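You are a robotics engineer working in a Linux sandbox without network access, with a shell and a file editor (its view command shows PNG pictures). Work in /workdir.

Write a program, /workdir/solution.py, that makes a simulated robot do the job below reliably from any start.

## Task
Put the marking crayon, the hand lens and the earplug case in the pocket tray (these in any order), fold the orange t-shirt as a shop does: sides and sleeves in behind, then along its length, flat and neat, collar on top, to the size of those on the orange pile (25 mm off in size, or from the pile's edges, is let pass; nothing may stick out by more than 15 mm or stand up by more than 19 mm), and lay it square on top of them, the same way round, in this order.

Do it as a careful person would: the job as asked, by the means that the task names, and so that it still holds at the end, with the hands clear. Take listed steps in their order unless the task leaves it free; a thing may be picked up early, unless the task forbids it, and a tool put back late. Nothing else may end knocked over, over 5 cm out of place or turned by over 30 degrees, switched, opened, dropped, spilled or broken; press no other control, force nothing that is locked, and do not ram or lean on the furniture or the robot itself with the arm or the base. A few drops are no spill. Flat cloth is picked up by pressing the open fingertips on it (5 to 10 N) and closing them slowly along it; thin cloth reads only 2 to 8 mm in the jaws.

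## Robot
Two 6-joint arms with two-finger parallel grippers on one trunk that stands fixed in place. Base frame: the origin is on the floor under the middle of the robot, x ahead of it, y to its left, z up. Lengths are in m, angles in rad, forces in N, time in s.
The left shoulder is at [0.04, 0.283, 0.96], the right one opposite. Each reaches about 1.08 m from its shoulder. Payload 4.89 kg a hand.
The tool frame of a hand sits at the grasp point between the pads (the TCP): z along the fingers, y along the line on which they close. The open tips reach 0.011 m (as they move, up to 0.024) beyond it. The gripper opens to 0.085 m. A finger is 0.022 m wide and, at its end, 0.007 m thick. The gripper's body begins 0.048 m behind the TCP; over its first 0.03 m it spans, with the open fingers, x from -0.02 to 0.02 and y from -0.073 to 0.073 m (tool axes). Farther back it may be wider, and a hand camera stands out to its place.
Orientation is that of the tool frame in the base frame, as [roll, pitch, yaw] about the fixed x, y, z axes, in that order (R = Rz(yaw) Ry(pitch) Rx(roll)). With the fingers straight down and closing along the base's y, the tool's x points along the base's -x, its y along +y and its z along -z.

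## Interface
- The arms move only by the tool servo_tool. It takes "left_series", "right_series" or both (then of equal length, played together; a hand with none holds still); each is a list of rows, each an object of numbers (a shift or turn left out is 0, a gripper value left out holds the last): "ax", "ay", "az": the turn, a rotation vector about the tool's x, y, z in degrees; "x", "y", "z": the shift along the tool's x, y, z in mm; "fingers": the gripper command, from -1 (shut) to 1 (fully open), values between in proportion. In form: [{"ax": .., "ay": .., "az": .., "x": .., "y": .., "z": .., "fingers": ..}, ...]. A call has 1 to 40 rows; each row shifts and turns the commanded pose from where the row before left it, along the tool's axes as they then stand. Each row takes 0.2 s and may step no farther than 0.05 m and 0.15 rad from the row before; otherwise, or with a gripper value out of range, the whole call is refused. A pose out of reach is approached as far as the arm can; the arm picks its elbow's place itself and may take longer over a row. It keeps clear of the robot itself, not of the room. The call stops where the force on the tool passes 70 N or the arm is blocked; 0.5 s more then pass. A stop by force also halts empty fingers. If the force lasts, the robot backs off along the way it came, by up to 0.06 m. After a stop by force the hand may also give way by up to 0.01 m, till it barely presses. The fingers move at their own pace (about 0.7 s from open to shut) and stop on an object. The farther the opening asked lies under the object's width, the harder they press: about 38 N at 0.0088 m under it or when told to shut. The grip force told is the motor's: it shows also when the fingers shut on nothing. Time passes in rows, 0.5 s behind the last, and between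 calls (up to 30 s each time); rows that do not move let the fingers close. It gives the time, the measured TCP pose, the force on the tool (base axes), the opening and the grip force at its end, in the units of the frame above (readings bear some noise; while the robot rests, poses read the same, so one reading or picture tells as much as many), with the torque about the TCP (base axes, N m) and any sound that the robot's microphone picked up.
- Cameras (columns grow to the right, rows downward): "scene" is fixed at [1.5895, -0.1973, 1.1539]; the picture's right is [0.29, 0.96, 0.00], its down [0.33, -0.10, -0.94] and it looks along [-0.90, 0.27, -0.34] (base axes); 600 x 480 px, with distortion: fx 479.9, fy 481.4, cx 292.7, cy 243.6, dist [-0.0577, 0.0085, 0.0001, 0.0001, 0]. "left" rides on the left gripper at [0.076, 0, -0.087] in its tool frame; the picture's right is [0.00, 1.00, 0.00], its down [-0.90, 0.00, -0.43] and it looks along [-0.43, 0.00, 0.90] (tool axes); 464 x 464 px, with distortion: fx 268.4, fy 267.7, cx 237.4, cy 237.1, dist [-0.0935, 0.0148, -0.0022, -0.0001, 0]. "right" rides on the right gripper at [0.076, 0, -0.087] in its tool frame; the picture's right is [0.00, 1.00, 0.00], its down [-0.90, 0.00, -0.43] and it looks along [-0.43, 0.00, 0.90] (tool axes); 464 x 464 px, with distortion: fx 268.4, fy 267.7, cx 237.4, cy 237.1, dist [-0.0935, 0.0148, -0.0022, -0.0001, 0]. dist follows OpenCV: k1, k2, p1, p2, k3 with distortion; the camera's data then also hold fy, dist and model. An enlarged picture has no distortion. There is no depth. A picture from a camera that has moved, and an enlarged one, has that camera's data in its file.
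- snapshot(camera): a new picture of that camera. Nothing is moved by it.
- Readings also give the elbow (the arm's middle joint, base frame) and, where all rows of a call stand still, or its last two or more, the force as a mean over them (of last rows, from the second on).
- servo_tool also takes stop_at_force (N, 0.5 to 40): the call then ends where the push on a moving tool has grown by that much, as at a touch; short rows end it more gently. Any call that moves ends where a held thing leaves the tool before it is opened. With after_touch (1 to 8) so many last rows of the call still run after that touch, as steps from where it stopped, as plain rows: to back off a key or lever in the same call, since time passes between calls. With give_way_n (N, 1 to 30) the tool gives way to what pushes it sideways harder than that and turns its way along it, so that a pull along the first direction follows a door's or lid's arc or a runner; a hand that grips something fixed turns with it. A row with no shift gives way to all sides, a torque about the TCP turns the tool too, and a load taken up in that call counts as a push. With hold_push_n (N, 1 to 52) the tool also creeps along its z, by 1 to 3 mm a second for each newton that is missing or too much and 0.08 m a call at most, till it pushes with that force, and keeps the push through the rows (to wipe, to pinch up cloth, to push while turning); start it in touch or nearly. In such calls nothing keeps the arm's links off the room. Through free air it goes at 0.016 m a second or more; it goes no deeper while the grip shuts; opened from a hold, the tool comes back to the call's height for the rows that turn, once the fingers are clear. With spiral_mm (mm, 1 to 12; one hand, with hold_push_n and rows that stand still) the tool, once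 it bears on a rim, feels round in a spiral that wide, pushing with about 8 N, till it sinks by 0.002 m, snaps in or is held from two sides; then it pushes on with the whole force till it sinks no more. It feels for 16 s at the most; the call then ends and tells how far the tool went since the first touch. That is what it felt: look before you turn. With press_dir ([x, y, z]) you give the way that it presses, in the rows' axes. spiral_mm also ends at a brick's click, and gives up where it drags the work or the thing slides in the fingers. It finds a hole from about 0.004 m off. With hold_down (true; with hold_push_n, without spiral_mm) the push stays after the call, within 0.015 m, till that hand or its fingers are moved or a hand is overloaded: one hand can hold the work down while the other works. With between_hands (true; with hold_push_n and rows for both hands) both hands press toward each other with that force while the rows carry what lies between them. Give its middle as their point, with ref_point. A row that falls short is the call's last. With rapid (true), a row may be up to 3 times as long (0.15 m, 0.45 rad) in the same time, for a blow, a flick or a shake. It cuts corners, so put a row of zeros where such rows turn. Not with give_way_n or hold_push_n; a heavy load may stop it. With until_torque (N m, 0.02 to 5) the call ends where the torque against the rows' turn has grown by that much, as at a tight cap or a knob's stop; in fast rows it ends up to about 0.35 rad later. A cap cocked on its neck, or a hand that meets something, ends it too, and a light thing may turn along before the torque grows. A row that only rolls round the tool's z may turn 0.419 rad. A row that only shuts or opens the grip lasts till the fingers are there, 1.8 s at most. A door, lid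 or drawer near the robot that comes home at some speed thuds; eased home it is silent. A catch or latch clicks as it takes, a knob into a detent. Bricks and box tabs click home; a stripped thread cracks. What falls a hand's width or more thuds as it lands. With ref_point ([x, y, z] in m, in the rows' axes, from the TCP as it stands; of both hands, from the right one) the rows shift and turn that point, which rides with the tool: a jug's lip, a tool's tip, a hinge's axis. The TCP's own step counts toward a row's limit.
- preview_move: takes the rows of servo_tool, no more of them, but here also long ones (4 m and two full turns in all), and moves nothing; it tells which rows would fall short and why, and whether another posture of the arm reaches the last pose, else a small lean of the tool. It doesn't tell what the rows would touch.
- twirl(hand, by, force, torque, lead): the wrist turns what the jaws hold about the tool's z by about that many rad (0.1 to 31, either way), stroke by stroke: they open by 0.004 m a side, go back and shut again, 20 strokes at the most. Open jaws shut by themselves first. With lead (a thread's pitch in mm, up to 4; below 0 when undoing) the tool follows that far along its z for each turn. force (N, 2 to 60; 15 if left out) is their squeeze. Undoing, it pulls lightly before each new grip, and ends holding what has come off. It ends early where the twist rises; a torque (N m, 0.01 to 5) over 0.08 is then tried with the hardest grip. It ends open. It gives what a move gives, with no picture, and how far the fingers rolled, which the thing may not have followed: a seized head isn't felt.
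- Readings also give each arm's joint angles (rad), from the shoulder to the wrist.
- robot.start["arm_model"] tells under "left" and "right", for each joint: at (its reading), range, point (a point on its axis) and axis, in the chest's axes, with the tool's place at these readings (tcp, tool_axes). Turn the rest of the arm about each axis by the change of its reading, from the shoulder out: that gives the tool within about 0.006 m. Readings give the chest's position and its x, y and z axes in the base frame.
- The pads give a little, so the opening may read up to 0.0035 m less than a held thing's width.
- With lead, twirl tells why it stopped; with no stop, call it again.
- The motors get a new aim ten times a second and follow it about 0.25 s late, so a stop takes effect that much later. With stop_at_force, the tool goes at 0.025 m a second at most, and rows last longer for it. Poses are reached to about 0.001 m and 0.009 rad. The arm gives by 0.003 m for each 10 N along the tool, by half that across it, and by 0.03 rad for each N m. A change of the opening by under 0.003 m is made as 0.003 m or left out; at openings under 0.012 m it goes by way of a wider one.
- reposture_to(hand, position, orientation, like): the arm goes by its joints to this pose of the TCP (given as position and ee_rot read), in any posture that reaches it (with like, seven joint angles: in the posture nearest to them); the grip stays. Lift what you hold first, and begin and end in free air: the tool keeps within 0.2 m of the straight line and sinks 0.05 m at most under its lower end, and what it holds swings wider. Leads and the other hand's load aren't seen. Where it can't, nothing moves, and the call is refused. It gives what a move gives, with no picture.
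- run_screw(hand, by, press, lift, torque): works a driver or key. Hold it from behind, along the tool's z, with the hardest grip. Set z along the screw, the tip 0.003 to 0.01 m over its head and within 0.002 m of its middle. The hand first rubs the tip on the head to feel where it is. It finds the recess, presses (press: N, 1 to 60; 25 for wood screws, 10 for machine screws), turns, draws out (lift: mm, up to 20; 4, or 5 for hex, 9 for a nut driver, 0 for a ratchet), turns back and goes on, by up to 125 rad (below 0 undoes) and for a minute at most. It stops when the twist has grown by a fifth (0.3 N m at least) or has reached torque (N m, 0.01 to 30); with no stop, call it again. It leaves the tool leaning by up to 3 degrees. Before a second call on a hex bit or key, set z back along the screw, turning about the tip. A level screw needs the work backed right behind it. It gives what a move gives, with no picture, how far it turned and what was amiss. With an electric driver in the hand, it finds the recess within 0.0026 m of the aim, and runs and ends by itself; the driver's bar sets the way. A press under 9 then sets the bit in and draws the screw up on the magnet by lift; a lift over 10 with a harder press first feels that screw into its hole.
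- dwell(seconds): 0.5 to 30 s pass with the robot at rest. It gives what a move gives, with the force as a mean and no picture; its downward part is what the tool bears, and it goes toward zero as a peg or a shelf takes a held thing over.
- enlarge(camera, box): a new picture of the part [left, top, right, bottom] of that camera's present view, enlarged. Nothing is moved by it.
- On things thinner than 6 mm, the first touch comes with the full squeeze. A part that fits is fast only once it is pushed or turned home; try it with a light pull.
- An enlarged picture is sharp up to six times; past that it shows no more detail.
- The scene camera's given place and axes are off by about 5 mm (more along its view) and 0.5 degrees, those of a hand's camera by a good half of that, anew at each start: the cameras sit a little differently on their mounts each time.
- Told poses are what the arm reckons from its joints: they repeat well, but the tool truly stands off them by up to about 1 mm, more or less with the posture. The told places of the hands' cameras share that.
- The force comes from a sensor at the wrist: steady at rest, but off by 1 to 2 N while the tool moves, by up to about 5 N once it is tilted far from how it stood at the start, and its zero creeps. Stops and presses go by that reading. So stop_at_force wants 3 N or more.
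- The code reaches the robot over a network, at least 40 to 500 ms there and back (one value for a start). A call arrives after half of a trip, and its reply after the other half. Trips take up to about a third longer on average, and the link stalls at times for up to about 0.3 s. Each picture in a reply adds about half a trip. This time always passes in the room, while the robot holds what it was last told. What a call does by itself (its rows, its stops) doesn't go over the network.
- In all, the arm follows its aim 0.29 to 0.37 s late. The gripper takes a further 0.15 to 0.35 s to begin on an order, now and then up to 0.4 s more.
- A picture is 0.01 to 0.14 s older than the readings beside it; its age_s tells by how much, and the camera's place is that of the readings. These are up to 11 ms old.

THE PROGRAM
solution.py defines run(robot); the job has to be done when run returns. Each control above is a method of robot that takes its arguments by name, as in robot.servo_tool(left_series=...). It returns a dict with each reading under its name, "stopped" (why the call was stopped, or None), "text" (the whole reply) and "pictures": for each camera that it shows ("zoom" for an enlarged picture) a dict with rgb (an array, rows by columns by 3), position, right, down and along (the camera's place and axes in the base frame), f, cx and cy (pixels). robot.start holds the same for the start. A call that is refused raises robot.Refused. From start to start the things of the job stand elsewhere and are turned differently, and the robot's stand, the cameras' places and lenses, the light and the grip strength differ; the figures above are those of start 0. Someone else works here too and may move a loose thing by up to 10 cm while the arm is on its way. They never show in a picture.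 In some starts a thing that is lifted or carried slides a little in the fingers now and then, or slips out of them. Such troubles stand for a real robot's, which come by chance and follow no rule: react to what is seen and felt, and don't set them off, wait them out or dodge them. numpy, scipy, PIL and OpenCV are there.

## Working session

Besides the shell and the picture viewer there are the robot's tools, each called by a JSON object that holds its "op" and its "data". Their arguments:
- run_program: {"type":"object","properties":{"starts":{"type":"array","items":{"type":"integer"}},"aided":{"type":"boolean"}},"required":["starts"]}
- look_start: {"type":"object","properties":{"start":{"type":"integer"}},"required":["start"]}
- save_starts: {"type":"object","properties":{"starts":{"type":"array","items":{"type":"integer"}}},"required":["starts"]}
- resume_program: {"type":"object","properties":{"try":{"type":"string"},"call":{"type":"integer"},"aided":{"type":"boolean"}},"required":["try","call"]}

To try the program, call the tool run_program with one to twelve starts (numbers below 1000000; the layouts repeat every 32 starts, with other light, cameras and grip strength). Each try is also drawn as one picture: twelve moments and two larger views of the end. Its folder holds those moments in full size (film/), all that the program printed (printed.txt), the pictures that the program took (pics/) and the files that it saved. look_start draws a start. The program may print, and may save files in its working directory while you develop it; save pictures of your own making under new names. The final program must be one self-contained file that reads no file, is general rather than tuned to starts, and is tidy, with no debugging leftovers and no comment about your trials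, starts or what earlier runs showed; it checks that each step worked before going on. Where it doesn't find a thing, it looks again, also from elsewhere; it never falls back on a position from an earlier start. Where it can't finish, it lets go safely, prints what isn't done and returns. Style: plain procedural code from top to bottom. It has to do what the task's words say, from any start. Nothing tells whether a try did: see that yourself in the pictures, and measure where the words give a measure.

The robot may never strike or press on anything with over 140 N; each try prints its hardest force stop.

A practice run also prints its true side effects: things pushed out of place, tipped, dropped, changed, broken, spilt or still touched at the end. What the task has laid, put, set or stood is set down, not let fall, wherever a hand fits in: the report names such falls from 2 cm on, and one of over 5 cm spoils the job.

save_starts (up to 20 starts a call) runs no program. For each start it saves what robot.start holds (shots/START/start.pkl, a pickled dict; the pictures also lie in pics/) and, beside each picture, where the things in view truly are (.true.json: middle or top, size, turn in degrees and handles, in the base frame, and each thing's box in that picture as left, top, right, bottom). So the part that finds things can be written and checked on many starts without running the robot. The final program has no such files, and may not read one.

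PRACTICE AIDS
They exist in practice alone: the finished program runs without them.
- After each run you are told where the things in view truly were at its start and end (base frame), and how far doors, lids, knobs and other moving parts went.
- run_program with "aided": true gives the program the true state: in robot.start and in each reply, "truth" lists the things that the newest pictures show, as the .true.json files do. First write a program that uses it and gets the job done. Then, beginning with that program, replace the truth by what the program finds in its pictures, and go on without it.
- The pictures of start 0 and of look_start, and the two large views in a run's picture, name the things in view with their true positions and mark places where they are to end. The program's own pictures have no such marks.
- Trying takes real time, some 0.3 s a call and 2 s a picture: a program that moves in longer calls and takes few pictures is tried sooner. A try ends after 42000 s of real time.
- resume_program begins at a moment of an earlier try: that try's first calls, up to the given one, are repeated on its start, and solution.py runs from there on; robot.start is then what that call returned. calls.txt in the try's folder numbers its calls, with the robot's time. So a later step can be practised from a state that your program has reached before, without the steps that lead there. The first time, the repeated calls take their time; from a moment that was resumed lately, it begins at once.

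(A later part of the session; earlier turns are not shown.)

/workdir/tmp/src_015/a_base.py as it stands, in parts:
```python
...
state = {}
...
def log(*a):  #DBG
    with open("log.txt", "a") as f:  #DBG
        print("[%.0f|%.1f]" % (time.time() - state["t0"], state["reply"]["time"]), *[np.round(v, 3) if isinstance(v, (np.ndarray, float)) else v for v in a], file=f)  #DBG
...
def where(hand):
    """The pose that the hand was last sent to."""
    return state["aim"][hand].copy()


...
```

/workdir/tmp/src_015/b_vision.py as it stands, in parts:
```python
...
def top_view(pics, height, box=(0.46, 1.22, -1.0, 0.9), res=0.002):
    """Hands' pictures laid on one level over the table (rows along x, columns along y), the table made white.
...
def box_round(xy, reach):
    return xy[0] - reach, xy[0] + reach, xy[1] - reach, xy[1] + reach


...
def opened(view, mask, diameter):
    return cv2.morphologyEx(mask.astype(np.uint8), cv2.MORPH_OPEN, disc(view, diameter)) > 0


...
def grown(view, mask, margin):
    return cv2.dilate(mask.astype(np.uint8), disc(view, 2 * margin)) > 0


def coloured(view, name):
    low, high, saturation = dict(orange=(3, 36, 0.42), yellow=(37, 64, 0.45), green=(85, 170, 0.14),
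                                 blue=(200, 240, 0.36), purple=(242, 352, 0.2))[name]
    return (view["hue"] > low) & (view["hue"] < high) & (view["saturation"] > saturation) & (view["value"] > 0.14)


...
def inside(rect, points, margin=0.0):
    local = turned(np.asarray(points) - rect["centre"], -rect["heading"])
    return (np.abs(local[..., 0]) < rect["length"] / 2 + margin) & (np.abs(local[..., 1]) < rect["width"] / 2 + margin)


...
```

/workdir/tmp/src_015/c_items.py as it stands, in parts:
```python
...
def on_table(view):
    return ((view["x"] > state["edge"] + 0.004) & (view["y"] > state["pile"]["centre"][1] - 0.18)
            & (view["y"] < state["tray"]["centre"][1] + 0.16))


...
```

View /workdir/tmp/s.png

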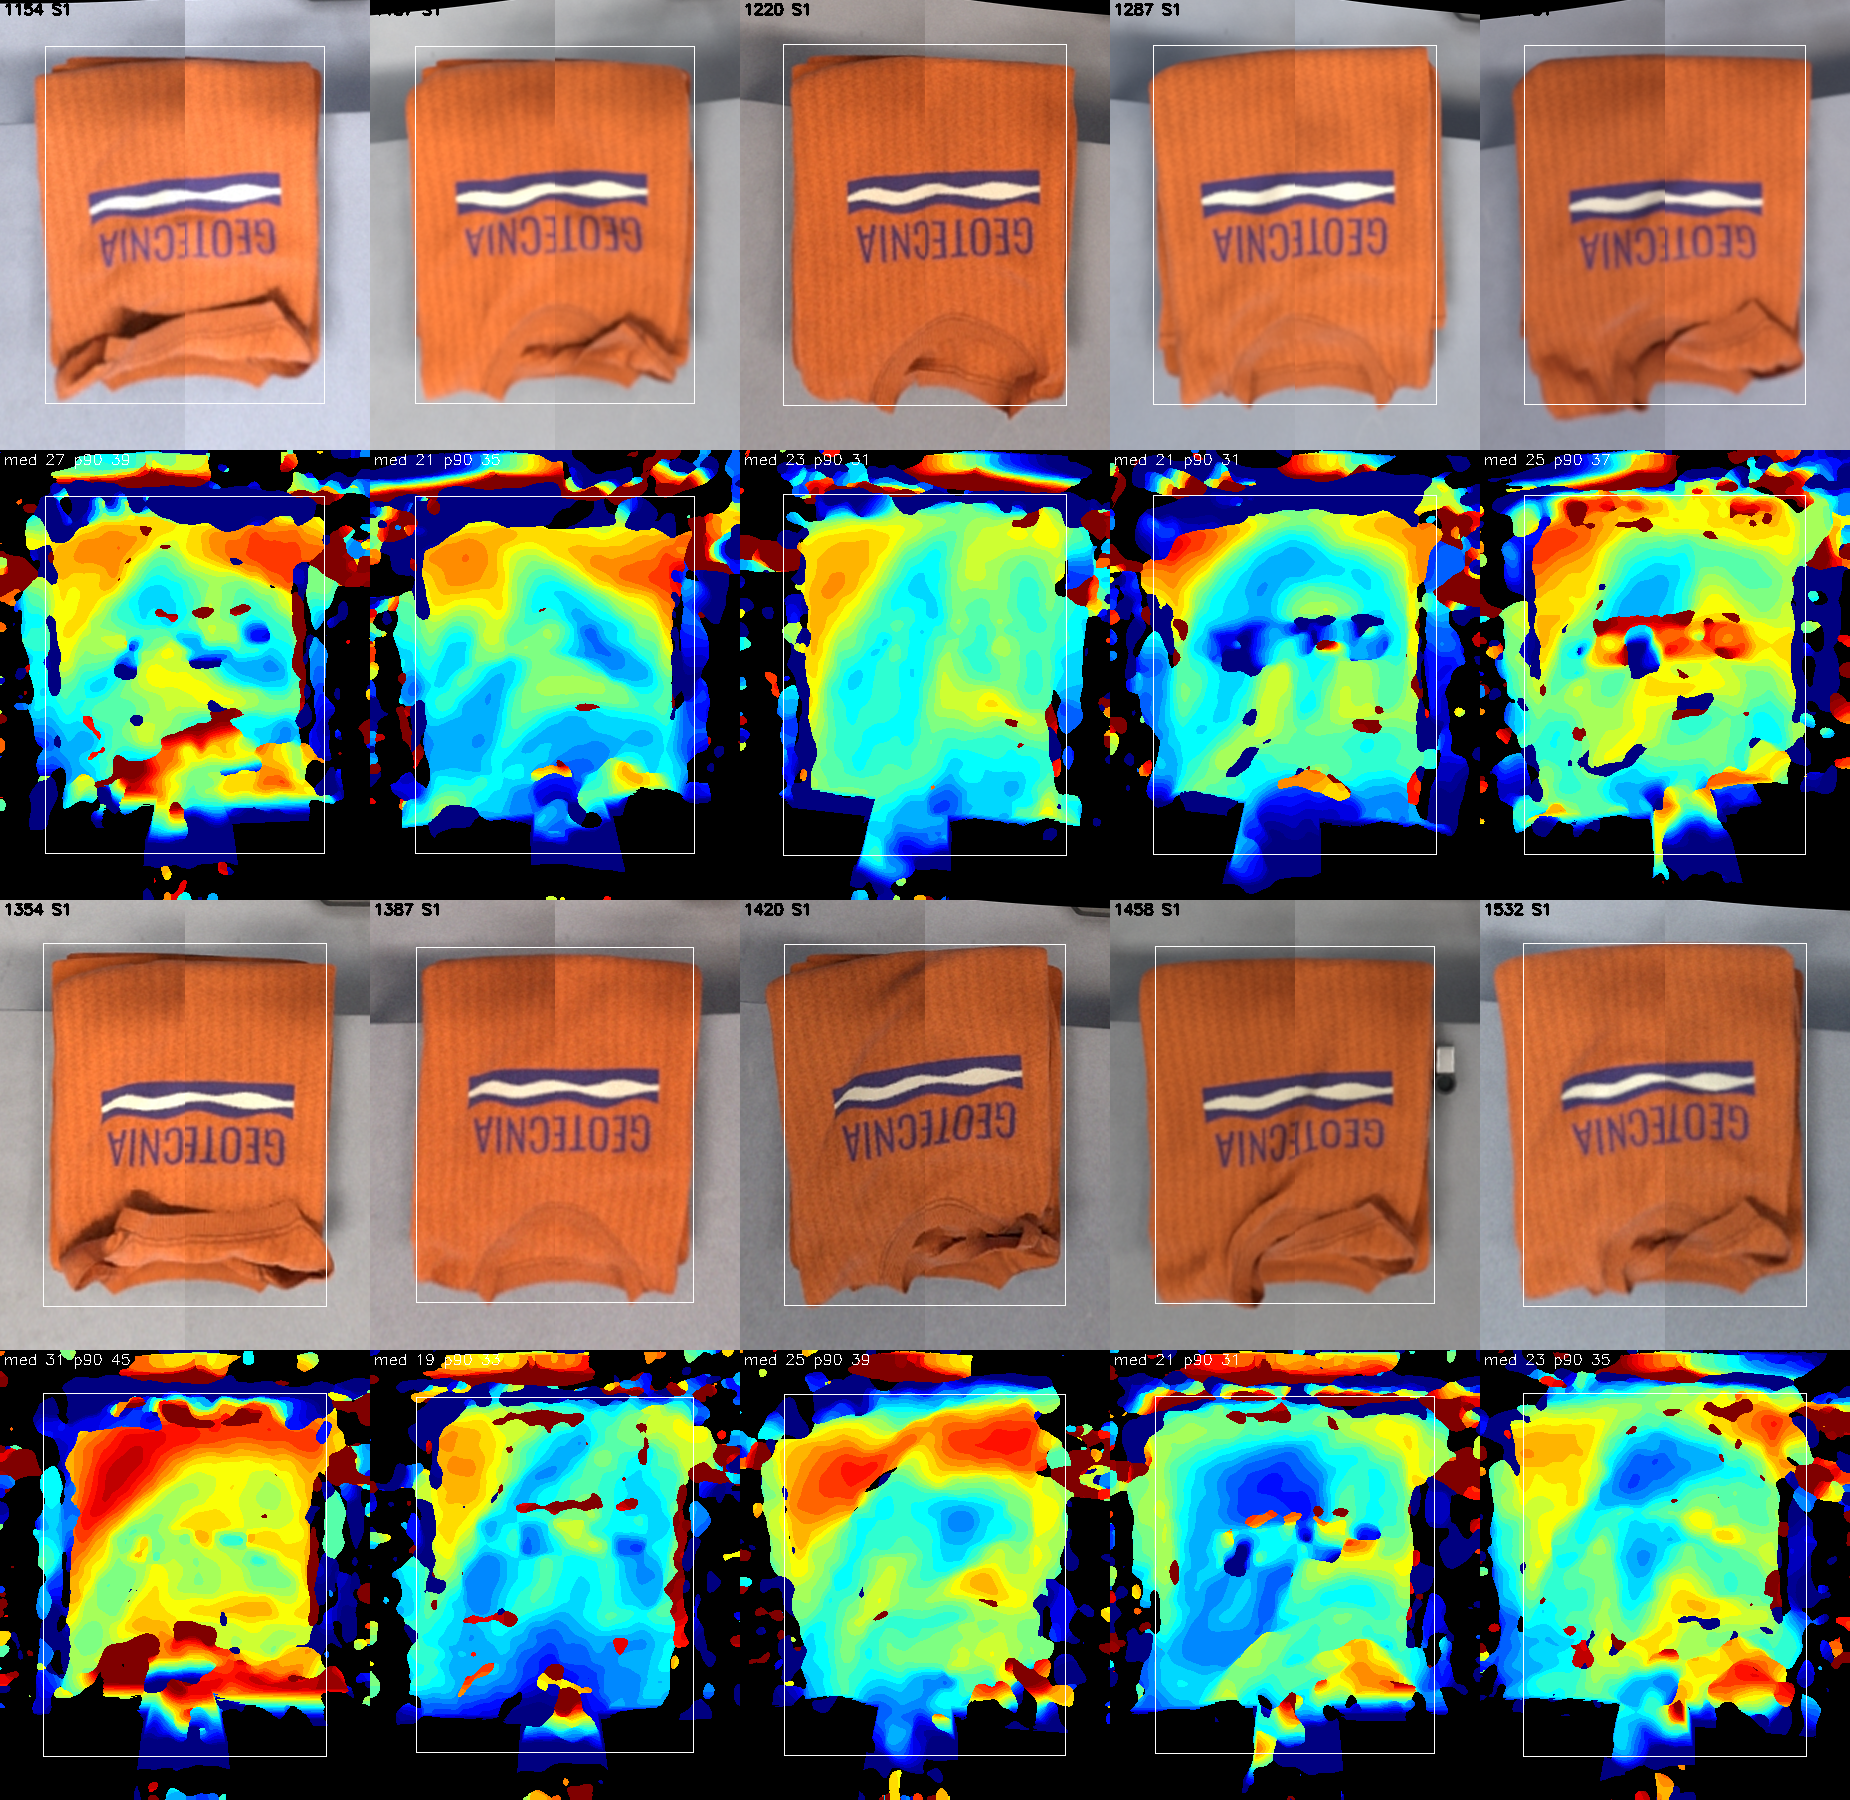

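```bash
cd /workdir; head -c 600 runs/015_start1154/calls.txt; echo; for s in 1154 1187 1220 1287 1321 1354 1387 1420 1458 1532; do echo "== $s"; grep -E "\] (hang|Elaid|E) " runs/015_start$s/log.txt | cut -c1-330; grep -E "\] (held|again|pinch) " runs/015_start$s/log.txt | tail -2 | cut -c1-230; done; python3 dev/sheet.py 015 tmp/s.png Elift,Ehang,Elaid 1154,1354,1387,1458 330 6
```

```text
1 2.2 s servo_tool
2 2.5 s snapshot
3 2.9 s snapshot
4 5.8 s servo_tool
5 6.0 s snapshot
6 6.4 s snapshot
7 9.8 s servo_tool
8 11.9 s servo_tool
9 13.1 s servo_tool
10 13.3 s snapshot
11 16.0 s servo_tool
12 18.0 s servo_tool
13 19.7 s servo_tool
14 20.7 s servo_tool
15 25.1 s servo_tool
16 25.3 s snapshot
17 26.7 s servo_tool
18 29.1 s servo_tool
19 30.7 s servo_tool
20 32.2 s servo_tool
21 35.0 s servo_tool
22 35.3 s snapshot
23 35.7 s snapshot
24 39.7 s servo_tool
25 41.4 s servo_tool
26 43.2 s servo_tool
27 43.5 s snapshot
28 45.3 s servo_tool
29 47.4 s servo_tool
30 49.7 s servo_tool
31 5
== 1154
[6479|534.3] hang 0.256 0.387 0.131
[6958|548.4] Elaid l [ 0.77  -0.247  0.825] F[-1.8, -1.0, 1.3] g9.3/22 | r [ 0.763 -0.48   0.822] F[-2.6, 0.3, 2.4] g8.7/24 [[0.787, -0.332, 0.808], [0.767, -0.398, 0.789], [0.757, -0.315, 0.791], [0.731, -0.397, 0.787]] [0.72, -0.35, 0.808] 0.826
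[7098|557.3] E l [0.5   0.6   1.079] F[-0.4, -1.4, -0.3] g85.3/0 | r [ 0.558 -0.366  1.22 ] F[-0.3, -0.3, -0.7] g84.9/0 [[0.8, -0.334, 0.788], [0.767, -0.398, 0.79], [0.758, -0.316, 0.793], [0.731, -0.396, 0.789]] [0.772, -0.36, 0.805] 0.846
[6199|520.1] pinch {'left': [0.633, -0.094, 0.767, 1.861, 29.822, 5.972], 'right': [0.86, -0.087, 0.763, 1.861, -0.162, 4.997]}
[6479|534.3] held l [ 0.636 -0.093  0.783] F[0.6, 0.7, -0.4] g9.9/23 | r [ 0.86  -0.087  0.782] F[-0.5, -0.7, -0.8] g8.7/25
== 1187
[5166|397.8] hang 0.252 0.383 0.131
[5741|410.8] Elaid l [ 0.772 -0.287  0.827] F[-1.6, -0.9, 2.5] g8.7/38 | r [ 0.746 -0.515  0.824] F[-1.5, 0.3, 2.7] g8.7/43 [[0.773, -0.349, 0.833], [0.77, -0.451, 0.818], [0.754, -0.352, 0.789], [0.719, -0.423, 0.788]] [0.719, -0.39, 0.805] 0.834
[5990|419.2] E l [0.502 0.6   1.082] F[0.7, -0.7, 0.5] g84.7/0 | r [ 0.551 -0.401  1.22 ] F[0.0, -1.5, -1.2] g85.3/0 [[0.818, -0.357, 0.79], [0.794, -0.453, 0.787], [0.756, -0.352, 0.792], [0.718, -0.424, 0.79]] [0.829, -0.402, 0.799] 0.824
[4860|385.2] pinch {'left': [0.627, -0.11, 0.767, 1.786, 29.83, 5.933], 'right': [0.85, -0.103, 0.763, 1.786, -0.156, 4.998]}
[5166|397.8] held l [ 0.629 -0.11   0.785] F[-0.4, -2.6, 0.4] g9.3/40 | r [ 0.85  -0.103  0.783] F[-0.2, -0.4, -1.4] g8.7/43
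== 1220
[5496|396.0] hang 0.263 0.38 0.118
[6055|409.6] Elaid l [ 0.808 -0.262  0.825] F[-2.1, -0.8, 2.4] g7.5/37 | r [ 0.838 -0.495  0.821] F[-1.2, 1.5, 1.3] g8.1/38 [[0.822, -0.323, 0.839], [0.838, -0.422, 0.797], [0.786, -0.335, 0.794], [0.801, -0.312, 0.786]] [0.795, -0.36, 0.808] 0.841
[6249|418.4] E l [0.501 0.601 1.079] F[0.0, -0.1, 0.0] g84.8/0 | r [ 0.607 -0.394  1.22 ] F[0.3, 0.6, -0.3] g85.3/0 [[0.875, -0.319, 0.792], [0.844, -0.417, 0.792], [0.787, -0.335, 0.796], [0.8, -0.312, 0.789]] [0.895, -0.349, 0.787] 0.825
[5100|381.6] pinch {'left': [0.694, -0.111, 0.767, 1.782, 29.83, 5.93], 'right': [0.921, -0.104, 0.763, 1.782, -0.155, 4.998]}
[5496|396.0] held l [ 0.696 -0.11   0.783] F[-0.3, 1.0, -0.1] g7.5/38 | r [ 0.922 -0.104  0.783] F[-0.1, 0.9, -0.4] g8.3/40
== 1287
[6318|403.2] hang 0.254 0.387 0.133
[6791|415.4] Elaid l [ 0.746 -0.25   0.824] F[-1.8, -1.2, 1.0] g7.7/33 | r [ 0.776 -0.487  0.822] F[-2.9, 1.0, 3.8] g9.6/33 [[0.771, -0.309, 0.807], [0.785, -0.444, 0.83], [0.717, -0.307, 0.793], [0.745, -0.408, 0.784]] [0.717, -0.363, 0.808] 0.83
[6941|423.8] E l [0.498 0.6   1.08 ] F[0.0, -0.2, 0.1] g85.1/0 | r [ 0.556 -0.382  1.219] F[0.1, -0.4, 0.0] g84.8/0 [[0.781, -0.309, 0.785], [0.82, -0.431, 0.78], [0.718, -0.307, 0.796], [0.745, -0.408, 0.786]] [0.852, -0.344, 0.781] 0.825
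[6022|390.2] pinch {'left': [0.621, -0.102, 0.767, 5.142, 29.431, 7.669], 'right': [0.85, -0.081, 0.763, 5.142, -0.448, 4.98]}
[6318|403.2] held l [ 0.626 -0.1    0.781] F[3.8, 1.7, -2.2] g8.0/34 | r [ 0.85  -0.082  0.785] F[-0.3, 0.9, 0.1] g9.3/32
== 1321
[5360|395.2] hang 0.254 0.394 0.14
[6018|409.4] Elaid l [ 0.77  -0.259  0.824] F[-1.2, 0.1, 1.6] g7.6/35 | r [ 0.736 -0.502  0.822] F[-2.4, 0.2, 2.9] g10.7/33 [[0.764, -0.328, 0.84], [0.745, -0.46, 0.794], [0.76, -0.35, 0.804], [0.716, -0.415, 0.785]] [0.708, -0.36, 0.804] 0.842
[6222|418.1] E l [0.5   0.601 1.077] F[-0.1, -0.5, -0.1] g85.3/0 | r [ 0.548 -0.376  1.218] F[-0.7, -1.0, -1.1] g84.8/0 [[0.821, -0.339, 0.791], [0.754, -0.46, 0.792], [0.77, -0.351, 0.79], [0.717, -0.415, 0.786]] [0.787, -0.382, 0.813] 0.832
[4998|381.2] pinch {'left': [0.61, -0.076, 0.767, 1.391, 29.87, 5.727], 'right': [0.849, -0.07, 0.763, 1.391, -0.121, 4.999]}
[5360|395.2] held l [ 0.612 -0.076  0.782] F[0.5, -0.9, 1.1] g8.4/36 | r [ 0.848 -0.07   0.784] F[-1.0, 0.0, -0.8] g10.7/33
== 1354
[4856|295.1] hang 0.257 0.397 0.14
[5425|307.7] Elaid l [ 0.767 -0.24   0.826] F[-1.1, -1.1, 1.1] g9.6/21 | r [ 0.771 -0.476  0.823] F[-1.4, 1.4, 2.4] g10.0/23 [[0.771, -0.329, 0.827], [0.78, -0.393, 0.797], [0.77, -0.303, 0.795], [0.765, -0.415, 0.786]] [0.724, -0.338, 0.807] 0.833
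[5613|315.3] E l [0.495 0.599 1.076] F[-0.2, 0.1, 0.0] g85.2/0 | r [ 0.562 -0.364  1.218] F[0.1, -0.5, -0.7] g85.2/0 [[0.817, -0.33, 0.797], [0.787, -0.394, 0.791], [0.774, -0.304, 0.793], [0.765, -0.415, 0.788]] [0.773, -0.342, 0.805] 0.85
[4470|281.2] pinch {'left': [0.62, -0.078, 0.767, 3.384, 29.653, 6.762], 'right': [0.846, -0.065, 0.763, 3.384, -0.295, 4.991]}
[4856|295.1] held l [ 0.624 -0.077  0.782] F[1.7, 0.2, 0.5] g10.4/24 | r [ 0.846 -0.064  0.784] F[-0.6, -0.5, -1.0] g10.4/23
== 1387
[4689|336.9] hang 0.262 0.374 0.112
[5217|348.8] Elaid l [ 0.778 -0.25   0.825] F[-1.1, -2.2, 0.7] g8.4/26 | r [ 0.774 -0.485  0.823] F[-3.5, 1.0, 2.6] g7.7/31 [[0.779, -0.33, 0.826], [0.784, -0.415, 0.803], [0.748, -0.329, 0.79], [0.725, -0.377, 0.784]] [0.751, -0.365, 0.801] 0.831
[5386|356.4] E l [0.498 0.6   1.073] F[-0.3, -0.2, -0.4] g85.2/0 | r [ 0.555 -0.37   1.219] F[-0.5, 0.6, 0.5] g85.2/0 [[0.825, -0.333, 0.787], [0.79, -0.411, 0.787], [0.749, -0.329, 0.793], [0.725, -0.377, 0.784]] [0.858, -0.365, 0.781] 0.818
[4377|324.4] pinch {'left': [0.622, -0.113, 0.767, 1.292, 29.88, 5.675], 'right': [0.848, -0.108, 0.763, 1.292, -0.113, 4.999]}
[4689|336.9] held l [ 0.626 -0.113  0.781] F[-0.6, -0.5, -0.5] g8.9/28 | r [ 0.848 -0.108  0.784] F[-0.7, 0.3, -0.8] g7.7/30
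== 1420
[5357|396.9] hang 0.257 0.396 0.139
[5978|410.8] Elaid l [ 0.755 -0.246  0.825] F[-2.2, -2.3, 0.7] g4.7/40 | r [ 0.775 -0.481  0.822] F[-2.8, 0.9, 3.7] g9.0/40 [[0.763, -0.285, 0.797], [0.756, -0.445, 0.788], [0.752, -0.326, 0.795], [0.739, -0.381, 0.784]] [0.72, -0.336, 0.806] 0.826
[6222|420.0] E l [0.496 0.599 1.076] F[0.1, -0.3, 0.4] g85.0/0 | r [ 0.56  -0.373  1.218] F[0.7, -0.3, -0.3] g85.0/0 [[0.768, -0.283, 0.789], [0.757, -0.445, 0.795], [0.754, -0.325, 0.796], [0.739, -0.381, 0.784]] [0.821, -0.328, 0.801] 0.843
[4927|378.8] pinch {'left': [0.63, -0.088, 0.767, 3.352, 29.656, 6.746], 'right': [0.859, -0.075, 0.763, 3.352, -0.292, 4.991]}
[5357|396.9] held l [ 0.63  -0.088  0.785] F[0.0, -1.1, 1.1] g5.9/15 | r [ 0.858 -0.075  0.784] F[0.2, 0.6, -0.5] g8.6/40
== 1458
[6440|546.8] hang 0.251 0.383 0.132
[6942|559.2] Elaid l [ 0.805 -0.24   0.826] F[-1.2, -2.5, 2.1] g7.3/40 | r [ 0.807 -0.481  0.822] F[-2.2, 1.9, 4.2] g10.9/40 [[0.797, -0.327, 0.823], [0.816, -0.408, 0.813], [0.806, -0.332, 0.799], [0.809, -0.275, 0.793]] [0.766, -0.346, 0.806] 0.839
[7089|567.8] E l [0.498 0.599 1.077] F[-0.4, -0.2, -0.4] g85.3/0 | r [ 0.601 -0.366  1.218] F[-0.3, 0.3, 0.3] g85.3/0 [[0.861, -0.33, 0.793], [0.839, -0.405, 0.791], [0.812, -0.33, 0.795], [0.813, -0.275, 0.789]] [0.837, -0.362, 0.8] 0.825
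[6109|534.0] pinch {'left': [0.683, -0.099, 0.767, 3.251, 29.668, 6.693], 'right': [0.915, -0.086, 0.763, 3.251, -0.284, 4.992]}
[6440|546.8] held l [ 0.685 -0.099  0.783] F[-2.2, -0.6, -0.7] g8.1/43 | r [ 0.914 -0.085  0.784] F[-1.4, 1.1, 0.0] g10.9/39
== 1532
[5383|437.1] hang 0.257 0.387 0.129
[5922|449.8] Elaid l [ 0.804 -0.296  0.825] F[-1.9, 1.3, 1.4] g6.8/22 | r [ 0.828 -0.547  0.821] F[-2.5, 0.7, 4.1] g9.9/24 [[0.827, -0.366, 0.834], [0.841, -0.478, 0.798], [0.789, -0.409, 0.793], [0.799, -0.338, 0.787]] [0.777, -0.412, 0.809] 0.836
[6151|457.9] E l [0.5   0.601 1.08 ] F[-0.1, -0.4, -1.0] g85.1/0 | r [ 0.606 -0.435  1.219] F[0.4, 1.0, 0.4] g85.1/0 [[0.857, -0.37, 0.782], [0.841, -0.476, 0.793], [0.791, -0.408, 0.798], [0.799, -0.337, 0.789]] [0.853, -0.409, 0.813] 0.823
[5029|423.1] pinch {'left': [0.682, -0.141, 0.767, 2.862, 29.713, 6.492], 'right': [0.927, -0.129, 0.763, 2.862, -0.25, 4.994]}
[5383|437.1] held l [ 0.685 -0.14   0.782] F[-1.5, 1.4, -2.0] g7.9/25 | r [ 0.926 -0.128  0.784] F[-0.1, 1.2, 0.5] g9.9/24
```

View /workdir/tmp/s.png

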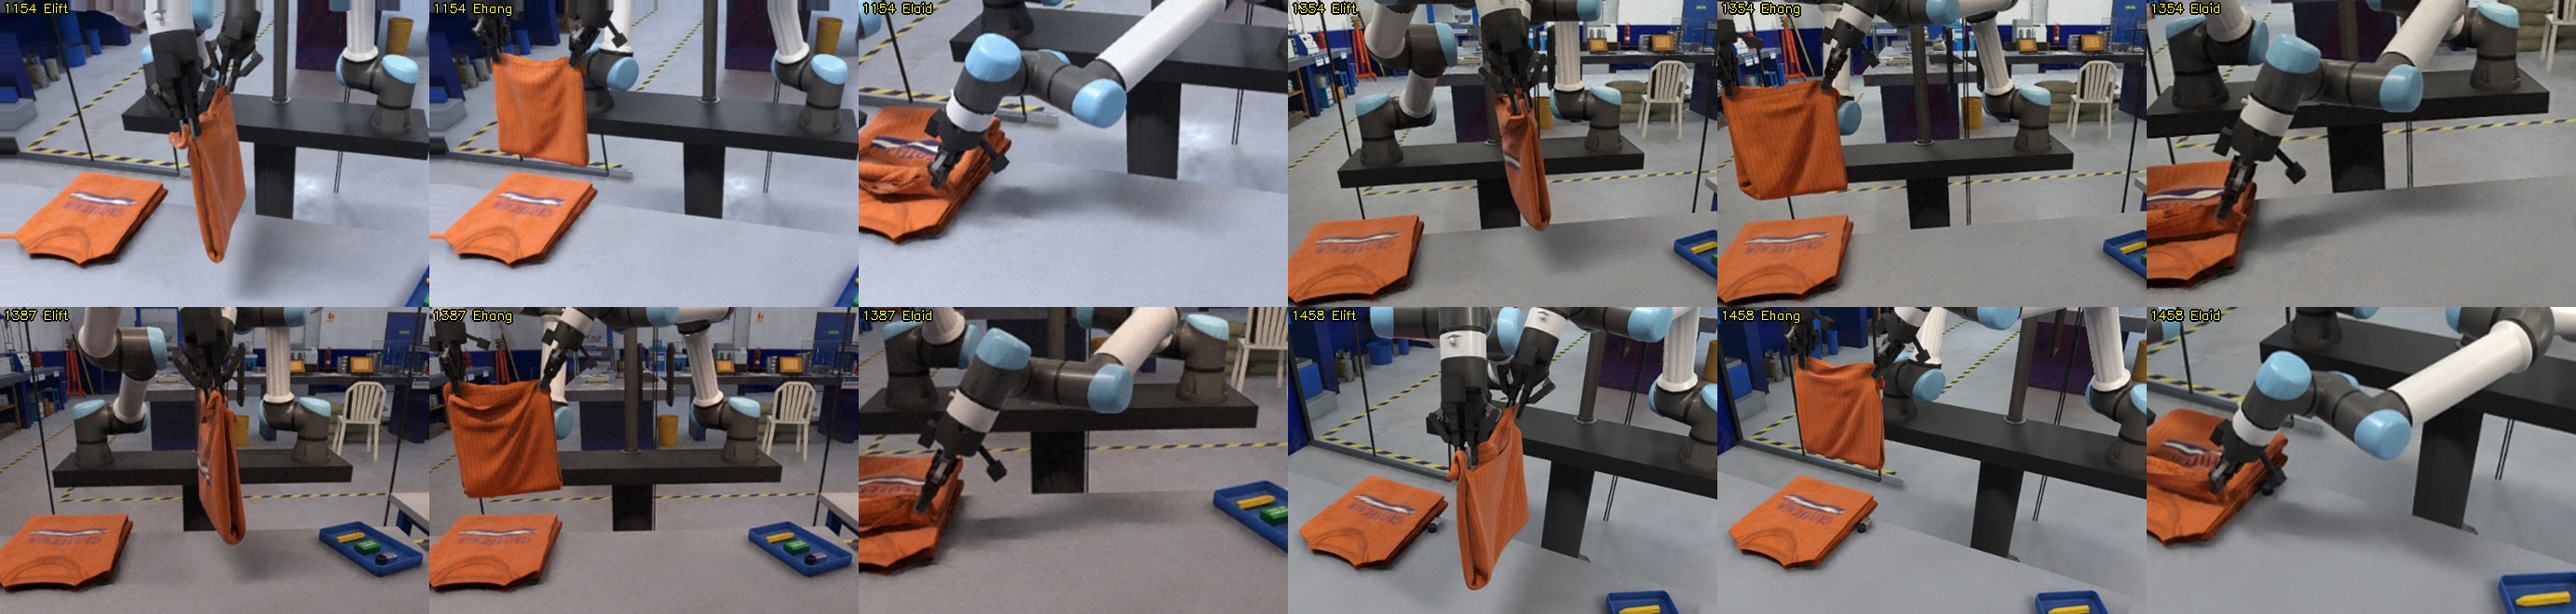

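```bash
cd /workdir; f(){ sed -e "s/array//g" | sed -E 's/([0-9]\.[0-9]{3})[0-9]+/\1/g' | cut -c1-200; }; for s in 1220 1287; do echo == $s; grep -E "\] (places|room|tray|FAIL|STOP|SHORT)" runs/015_start$s/log.txt | f; done; echo == 1253;  grep -E "\] (places|room|strip|tray|pile|FAIL)" runs/015_start1253/log.txt | f | head -12;  tail -4 runs/015_start1253/log.txt | f; echo == 1488; sed -n '/STEP 0/,$p' runs/015_start1488/log.txt | f | head -40
```

```text
== 1220
[19|6.4] places 0.634 {'centre': ([0.828, 0.270 ]), 'length': 0.227, 'width': 0.143, 'heading': 10.840} {'centre': ([ 0.903, -0.695]), 'length': 0.363, 'width': 0.286, 'heading': 7.045}
[143|60.5] tray check 0.0
[287|120.9] tray check 0.0
[418|180.8] tray check 0.0
[479|203.9] tray drawn l [0.801 0.414 0.776] F[-0.4, 0.6, -0.4] g0.0/33 | r [ 0.66  -0.409  1.219] F[-0.1, 0.2, -0.8] g85.3/0
[492|207.7] tray {'centre': ([0.811, 0.364 ]), 'length': 0.228, 'width': 0.143, 'heading': 10.375}
[492|207.7] room 0.21 -0.04 (np.float64(-0.915), np.float64(0.479))
[6882|491.9] tray {'centre': ([0.812, 0.364]), 'length': 0.227, 'width': 0.143, 'heading': 10.619}
[6894|498.9] tray drawn l [0.821 0.318 0.787] F[-0.3, 0.4, 0.9] g0.0/26 | r [ 0.5   -0.6    1.081] F[0.4, 0.7, -0.6] g85.3/0
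[6904|503.5] tray {'centre': ([0.811, 0.366]), 'length': 0.227, 'width': 0.143, 'heading': 10.619}
[6919|511.6] tray drawn l [0.82  0.32  0.787] F[0.0, 0.2, 0.5] g0.0/30 | r [ 0.501 -0.6    1.08 ] F[0.0, 0.2, -1.2] g85.3/0
[6928|515.5] tray {'centre': ([0.811, 0.366]), 'length': 0.227, 'width': 0.143, 'heading': 10.491}
[6940|522.0] tray drawn l [0.82  0.319 0.788] F[-0.4, 0.4, 0.9] g0.0/33 | r [ 0.501 -0.6    1.08 ] F[0.2, 0.4, 0.3] g85.3/0
[6950|526.8] tray {'centre': ([0.811, 0.366]), 'length': 0.227, 'width': 0.144, 'heading': 10.713}
[6950|526.8] FAIL the tray is not back in its place l [0.698 0.27  1.22 ] F[-0.6, 0.9, -0.2] g85.3/0 | r [ 0.5  -0.6   1.08] F[0.2, 0.4, -0.9] g85.3/0
== 1287
[8|2.3] places 0.584 {'centre': ([0.768, 0.295]), 'length': 0.224, 'width': 0.140, 'heading': 16.389} {'centre': ([ 0.824, -0.683]), 'length': 0.361, 'width': 0.293, 'heading': 2.602}
[118|46.2] tray check 0.0
[252|98.8] tray check 0.001
[363|148.2] tray check 0.0
[408|167.0] tray drawn l [0.731 0.421 0.777] F[0.0, 0.1, 0.2] g0.0/29 | r [ 0.659 -0.386  1.219] F[0.6, -0.7, 0.1] g85.1/0
[422|171.1] tray {'centre': ([0.744, 0.373 ]), 'length': 0.224, 'width': 0.140, 'heading': 15.478}
[422|171.1] room 0.21 -0.037 (np.float64(-0.850), np.float64(0.480))
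[7298|489.7] tray {'centre': ([0.745, 0.373]), 'length': 0.224, 'width': 0.140, 'heading': 15.642}
[7306|495.6] tray drawn l [0.758 0.329 0.788] F[-0.7, -0.3, 0.7] g0.0/25 | r [ 0.5   -0.598  1.081] F[0.2, 0.3, 0.1] g84.8/0
[7312|498.8] tray {'centre': ([0.744, 0.373]), 'length': 0.224, 'width': 0.141, 'heading': 15.592}
[7321|504.6] tray drawn l [0.758 0.329 0.788] F[-1.1, -0.5, 1.4] g0.0/26 | r [ 0.5  -0.6   1.08] F[-0.1, 0.4, 0.2] g84.8/0
[7327|508.8] tray {'centre': ([0.744, 0.373]), 'length': 0.224, 'width': 0.141, 'heading': 15.708}
[7337|514.9] tray drawn l [0.757 0.33  0.788] F[-0.8, -0.3, 0.7] g0.0/29 | r [ 0.499 -0.6    1.08 ] F[0.1, 0.3, 0.2] g84.8/0
[7342|518.2] tray {'centre': ([0.745, 0.373]), 'length': 0.224, 'width': 0.140, 'heading': 15.524}
[7342|518.2] FAIL the tray is not back in its place l [0.639 0.298 1.22 ] F[1.3, 0.8, -1.4] g85.1/0 | r [ 0.5   -0.6    1.081] F[0.1, 0.2, 0.8] g84.8/0
== 1253
[27|9.2] places 0.58 {'centre': ([0.772, 0.712]), 'length': 0.223, 'width': 0.146, 'heading': 6.546} {'centre': ([ 0.811, -0.276]), 'length': 0.362, 'width': 0.281, 'heading': -4.969}
[88|33.0] tray check 0.0
[161|61.9] tray check 0.001
[233|90.8] tray check 0.003
[252|96.4] tray check 0.003
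[269|102.2] tray check 0.003
[306|117.1] room 0.36 0.167 (np.float64(-0.514), np.float64(0.873))
[351|132.8] pile {'centre': ([ 0.813, -0.434]), 'length': 0.364, 'width': 0.282, 'heading': -2.862}
[3745|238.8] strip {'centre': [0.746, 0.092], 'heading': 90.796, 'length': 0.705, 'width': 0.278, 'stray': 0.011} [[-11, -11, -9, -5, -4, -4, -4, -3, -3, -1, -1, -2, -2, -2, -2, -1, 1, 1, 2, 2, 2, 2, 
[3745|238.8] strip {'centre': [0.746, 0.092], 'heading': 90.796, 'length': 0.705, 'width': 0.278, 'stray': 0.011} [[-11, -11, -9, -5, -4, -4, -4, -3, -3, -1, -1, -2, -2, -2, -2, -1, 1, 1, 2, 2, 2, 2, 
[3777|249.4] strip {'centre': [0.747, 0.092], 'heading': 90.764, 'length': 0.705, 'width': 0.278, 'stray': 0.01} [[-10, -10, -9, -5, -3, -4, -4, -2, -2, -1, -1, -1, -2, -2, -2, 0, 1, 1, 1, 3, 2, 0, 2,
[3777|249.4] strip {'centre': [0.747, 0.092], 'heading': 90.764, 'length': 0.705, 'width': 0.278, 'stray': 0.01} [[-10, -10, -9, -5, -3, -4, -4, -2, -2, -1, -1, -1, -2, -2, -2, 0, 1, 1, 1, 3, 2, 0, 2,
[4228|421.0] pile None
[4228|421.0] FAIL the pile cannot be made out l [0.5   0.599 1.081] F[0.7, -1.0, 0.0] g84.8/0 | r [ 0.658 -0.149  1.219] F[-0.1, 0.5, -0.2] g85.2/0
[4230|421.0] X l [0.5   0.599 1.081] F[0.7, -1.0, 0.0] g84.8/0 | r [ 0.658 -0.149  1.219] F[-0.1, 0.5, -0.2] g85.2/0 [[0.691, 0.434, 0.762], [0.778, 0.406, 0.757], [0.705, -0.085, 0.753], [0.781, -0.0
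[4246|430.8] tray {'centre': ([0.772, 0.714]), 'length': 0.225, 'width': 0.141, 'heading': 6.881}
== 1488
[2936|447.2] STEP 0 area 0.1
[2936|447.2] pinch {'left': [0.868, 0.163, 0.766, -89.37, 0.0, 0.0], 'right': [0.774, -0.247, 0.778, 0.63, 0.0, 0.0]}
[2999|455.8] down l [0.867 0.162 0.768] F[-1.6, 0.0, 6.4] g30.9/1 | r [ 0.774 -0.248  0.778] F[-0.2, -0.9, 2.0] g39.9/0
[3390|461.8] shut l [0.868 0.162 0.769] F[-0.2, 0.0, 6.2] g4.0/16 | r [ 0.775 -0.248  0.778] F[0.0, -0.8, 1.3] g2.7/44
[3470|463.2] held l [0.868 0.162 0.786] F[0.3, 0.2, 0.1] g4.0/14 | r [ 0.774 -0.248  0.797] F[-1.0, -0.4, -0.1] g2.7/44
[3699|468.5] taut 0.471 0.1
[3776|470.6] taut 0.507 0.8
[3819|471.8] taut 0.543 0.75
[3864|473.0] taut 0.569 1.3
[3882|473.0] Ahang l [0.454 0.164 1.223] F[-0.2, -1.4, -0.4] g4.0/15 | r [ 0.454 -0.405  1.224] F[-0.2, 1.2, -0.7] g2.7/44 [[0.445, 0.189, 1.2], [0.446, 0.107, 0.784], [0.515, -0.407, 0.768], [0.51, -
[4103|479.7] laid [  1.063   0.208   0.774 -89.862  29.873  -2.447] [ 1.067 -0.361  0.777  0.059 24.014 -1.894]
[4291|488.5] A l [0.498 0.599 1.078] F[0.2, -0.3, 0.3] g85.3/0 | r [ 0.655 -0.126  1.221] F[-1.0, -0.4, -0.9] g85.3/0 [[1.06, 0.223, 0.744], [0.668, 0.132, 0.753], [0.697, -0.39, 0.754], [0.958, -0.28
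[4291|488.5] ways [99.462 90.    99.293]
[4291|488.5] face up? 0.241 189.293 [0.135 0.132 0.122] tuck 0.022 ink 0.151 [[ 0.785  0.157]
 [ 0.883 -0.441]]
[4291|488.5] STEP 1 area 0.241
[4291|488.5] ways [99.462 90.    99.293]
[4291|488.5] pinch {'left': [0.788, 0.139, 0.768, -80.707, 0.0, 0.0], 'right': [0.881, -0.423, 0.768, 99.293, 0.0, 0.0]}
[4355|498.1] down l [0.789 0.139 0.763] F[-1.5, 0.6, 9.7] g50.4/1 | r [ 0.881 -0.424  0.763] F[-2.3, 0.3, 10.2] g50.8/2
[4520|504.1] shut l [0.79  0.139 0.766] F[-0.6, 0.6, 13.7] g5.7/9 | r [ 0.882 -0.425  0.766] F[-1.6, -0.1, 14.7] g4.4/14
[4565|505.5] held l [0.789 0.14  0.778] F[0.7, -0.2, -0.2] g4.4/5 | r [ 0.88  -0.425  0.777] F[0.0, -0.2, -0.6] g4.0/12
[4614|507.3] again l [0.789 0.14  0.782] F[0.6, -0.2, -0.4] g4.4/5 | r [ 0.88  -0.425  0.777] F[-0.4, 0.0, -0.4] g4.0/11
[4766|513.2] taut 0.586 -0.05
[4812|515.3] taut 0.598 0.55
[4839|516.5] taut 0.61 0.35
[4864|517.7] taut 0.622 1.75
[4874|517.7] Bhang l [0.464 0.232 1.243] F[0.3, -1.6, -0.5] g4.4/5 | r [ 0.463 -0.39   1.243] F[-0.3, 1.9, -1.1] g4.0/11 [[0.45, 0.29, 0.895], [0.45, 0.223, 1.111], [0.442, -0.335, 1.07], [0.455, -0.2
[5035|524.4] laid [  1.063   0.206   0.773 -90.011  29.696  -2.403] [ 1.063 -0.415  0.771 90.119 23.566 -3.134]
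[5156|532.4] B l [0.499 0.6   1.08 ] F[0.0, 0.1, 0.1] g85.3/0 | r [ 0.655 -0.121  1.219] F[-1.0, -0.5, -0.8] g85.3/0 [[0.766, 0.27, 0.742], [0.977, 0.195, 0.757], [0.924, -0.361, 0.746], [0.581, -0.24
[5156|532.4] one side? True [0.34  0.358 0.374 0.388] 3845
[5156|532.4] STEP 0 area 0.271
[5156|532.4] FAIL the shirt could not be folded l [0.499 0.6   1.08 ] F[0.0, 0.1, 0.1] g85.3/0 | r [ 0.655 -0.121  1.219] F[-1.0, -0.5, -0.8] g85.3/0
[5158|532.4] X l [0.499 0.6   1.08 ] F[0.0, 0.1, 0.1] g85.3/0 | r [ 0.655 -0.121  1.219] F[-1.0, -0.5, -0.8] g85.3/0 [[0.766, 0.27, 0.742], [0.977, 0.195, 0.757], [0.924, -0.361, 0.746], [0.581, -0.24
[5176|544.6] pile {'centre': ([ 0.857, -0.642]), 'length': 0.364, 'width': 0.281, 'heading': -6.911}
[5182|547.7] tray {'centre': ([0.731, 0.370]), 'length': 0.223, 'width': 0.140, 'heading': -3.433}
[5197|555.5] tray drawn l [0.729 0.325 0.782] F[-0.3, -0.1, 0.8] g0.0/35 | r [ 0.503 -0.601  1.079] F[-0.5, -0.5, -0.6] g85.3/0
[5208|560.2] tray {'centre': ([0.732, 0.369]), 'length': 0.223, 'width': 0.142, 'heading': -3.691}
[5279|571.1] tray drawn l [0.723 0.205 0.776] F[0.0, -0.2, 0.1] g0.0/35 | r [ 0.499 -0.6    1.08 ] F[-0.1, 0.1, -0.1] g85.3/0
[5288|574.9] tray {'centre': ([0.726 , 0.257]), 'length': 0.226, 'width': 0.141, 'heading': -4.184}
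```

```bash
cd /workdir; cat > dev/lensdata.py <<'E'
"""collects views for testing the lens finder -> tmp/lensdata.pk"""
import glob,pickle,re,numpy as np,os
out=[]
for d in sorted(glob.glob('/workdir/runs/01[345]_start*')):
    L=open(d+'/log.txt').read()
    l=[l for l in L.splitlines() if ' places ' in l]
    if not l: continue
    l=l[0]; edge=float(l.split('places ')[1].split()[0])
    R=[dict(centre=np.array([float(a),float(b)]),length=float(c),width=float(e),heading=float(f)) for a,b,c,e,f in re.findall(r"\[\s*([-\d.]+)\s*,\s*([-\d.]+)\s*\]\), 'length': ([\d.]+), 'width': ([\d.]+), 'heading': ([-\d.e]+)",l)]
    fs=sorted(glob.glob(d+'/p*_I_*.pkl')); P=[pickle.load(open(f,'rb')) for f in fs]
    i=0; seen=set()
    while i<len(P):
        p,t=P[i]
        if p['camera']=='scene': i+=1; continue
        if p['position'][2]>1.2 and p['camera']=='left' and i+1<len(P) and P[i+1][0]['position'][2]>1.2:
            pics=[p,P[i+1][0]]; tr=(t or [])+(P[i+1][1] or []); kind='far'; i+=2
        else:
            pics=[p]; tr=t or []; kind='near'; i+=1
        lens=[x for x in tr if x['name']=='hand lens']
        if not lens: continue
        key=(kind,tuple(np.round(pics[-1]['position'],1)),tuple(lens[0]['centre']),tuple(sorted((x['name'],tuple(np.round(x.get('centre',[0]),2))) for x in tr)))
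        if key in seen: continue
        seen.add(key)
        out.append(dict(name=fs[i-1].split('runs/')[1],kind=kind,pics=pics,lens=lens[0],edge=edge,tray=R[0],pile=R[1]))
pickle.dump(out,open('/workdir/tmp/lensdata.pk','wb'))
print(len(out),sum(o['kind']=='far' for o in out))
E
python3 dev/lensdata.py; nproc; free -g | head -2
```

```text
612 257
2
               total        used        free      shared  buff/cache   available
Mem:               3           0           2           0           1           3
```

```bash
cd /workdir; cat > tmp/t14.py <<'E'
import pickle,sys,numpy as np,cv2
G={}; exec(open('src/a_base.py').read()+open('src/b_vision.py').read()+open('src/c_items.py').read(),G); globals().update(G)
D=pickle.load(open('tmp/lensdata.pk','rb'))
def slopes(view):
    things = ~view["seen"] | np.any([coloured(view, n) for n in ("orange","yellow","green","blue","purple")],0)
    things = opened(view, things, 0.007)
    grey = cv2.GaussianBlur(np.minimum(view["rgb"].mean(2),1.3), (0, 0), 0.0012 / view["res"])
    plain = ~grown(view, things, 0.005)
    return [np.where(plain, g, 0) / view["res"] for g in np.gradient(grey)]
def corner(view,gx,gy,s=.011):
    a,b,c=[cv2.GaussianBlur(g,(0,0),s/view["res"]) for g in (gx*gx,gx*gy,gy*gy)]
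    return np.sqrt(np.maximum((a+c)/2-np.hypot((a-c)/2,b),0))
res=[]
for k,o in enumerate(D):
    if k%2: continue
    state.update(edge=o['edge'],tray=o['tray'],pile=o['pile'])
    c=np.array(o['lens']['centre'][:2])
    if inside(o['tray'],c,0.01) or o['lens']['centre'][2]>.76: continue
    if o['kind']=='far': view=top_view(o['pics'],.012)
    else:
        if np.linalg.norm(o['pics'][0]['position'][:2]-c)>.11: continue
        view=top_view(o['pics'],.011,box_round(c,.15),.001)
    al=on_table(view)&~inside(o['tray'],view['xy'],.004)
    d=np.linalg.norm(view['xy']-c,axis=2)
    if not view['seen'][d<.03].all(): continue
    s=corner(view,*slopes(view))*al
    f=np.where(d>.06,s,0); i=np.unravel_index(f.argmax(),f.shape)
    res.append((o['name'],o['kind'],s[d<.035].max(),f.max(),view['xy'][i].round(2),c))
for kind in('far','near'):
    r=[x for x in res if x[1]==kind]
    print(kind,len(r),'true',np.percentile([x[2] for x in r],[0,2,10,50]).round(1),'false',np.percentile([x[3] for x in r],[50,90,98,100]).round(1))
    for x in sorted(r,key=lambda x:x[2]/(x[3]+1e-6))[:8]: print(x[0],round(x[2],1),round(x[3],1),x[4],x[5])
E
time python3 tmp/t14.py
```

```text
far 109 true [30.3 30.6 32.  39.4] false [17.  26.9 34.3 34.8]
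013_start723/p018_I_right.pkl 43.3 34.8 [0.59 0.46] [ 0.627 -0.269]
013_start723/p015_I_right.pkl 43.7 34.7 [0.59 0.46] [ 0.932 -0.432]
013_start694/p015_I_right.pkl 37.3 29.5 [0.59 0.61] [ 0.978 -0.162]
014_start1052/p023_I_right.pkl 31.9 24.8 [ 0.71 -0.33] [ 0.965 -0.412]
014_start1052/p006_I_right.pkl 31.7 24.4 [ 0.69 -0.19] [ 0.965 -0.41 ]
014_start1141/p013_I_right.pkl 36.0 27.1 [0.59 0.46] [ 0.963 -0.41 ]
013_start723/p004_I_right.pkl 46.5 34.7 [0.59 0.46] [ 0.932 -0.432]
014_start1141/p016_I_right.pkl 36.3 26.7 [0.59 0.46] [ 0.963 -0.41 ]
near 40 true [41.8 41.9 43.1 51.1] false [ 7.8 13.  17.2 17.5]
013_start481/p038_I_left.pkl 48.8 17.5 [ 0.75 -0.36] [ 0.63  -0.273]
013_start481/p035_I_left.pkl 48.6 17.1 [ 0.75 -0.36] [ 0.63  -0.273]
013_start481/p032_I_left.pkl 50.0 16.9 [ 0.75 -0.36] [ 0.63  -0.273]
014_start1085/p018_I_right.pkl 57.6 16.7 [ 0.74 -0.15] [ 0.856 -0.3  ]
015_start1488/p019_I_right.pkl 41.8 11.5 [ 1.02 -0.52] [ 0.946 -0.374]
013_start593/p031_I_left.pkl 49.1 12.6 [ 0.73 -0.1 ] [ 0.681 -0.229]
013_start593/p029_I_left.pkl 48.6 12.4 [ 0.73 -0.1 ] [ 0.681 -0.229]
014_start838/p021_I_right.pkl 44.1 10.9 [ 0.89 -0.26] [ 0.95  -0.302]
real	0m20.675s
user	0m19.343s
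sys	0m1.868s
```

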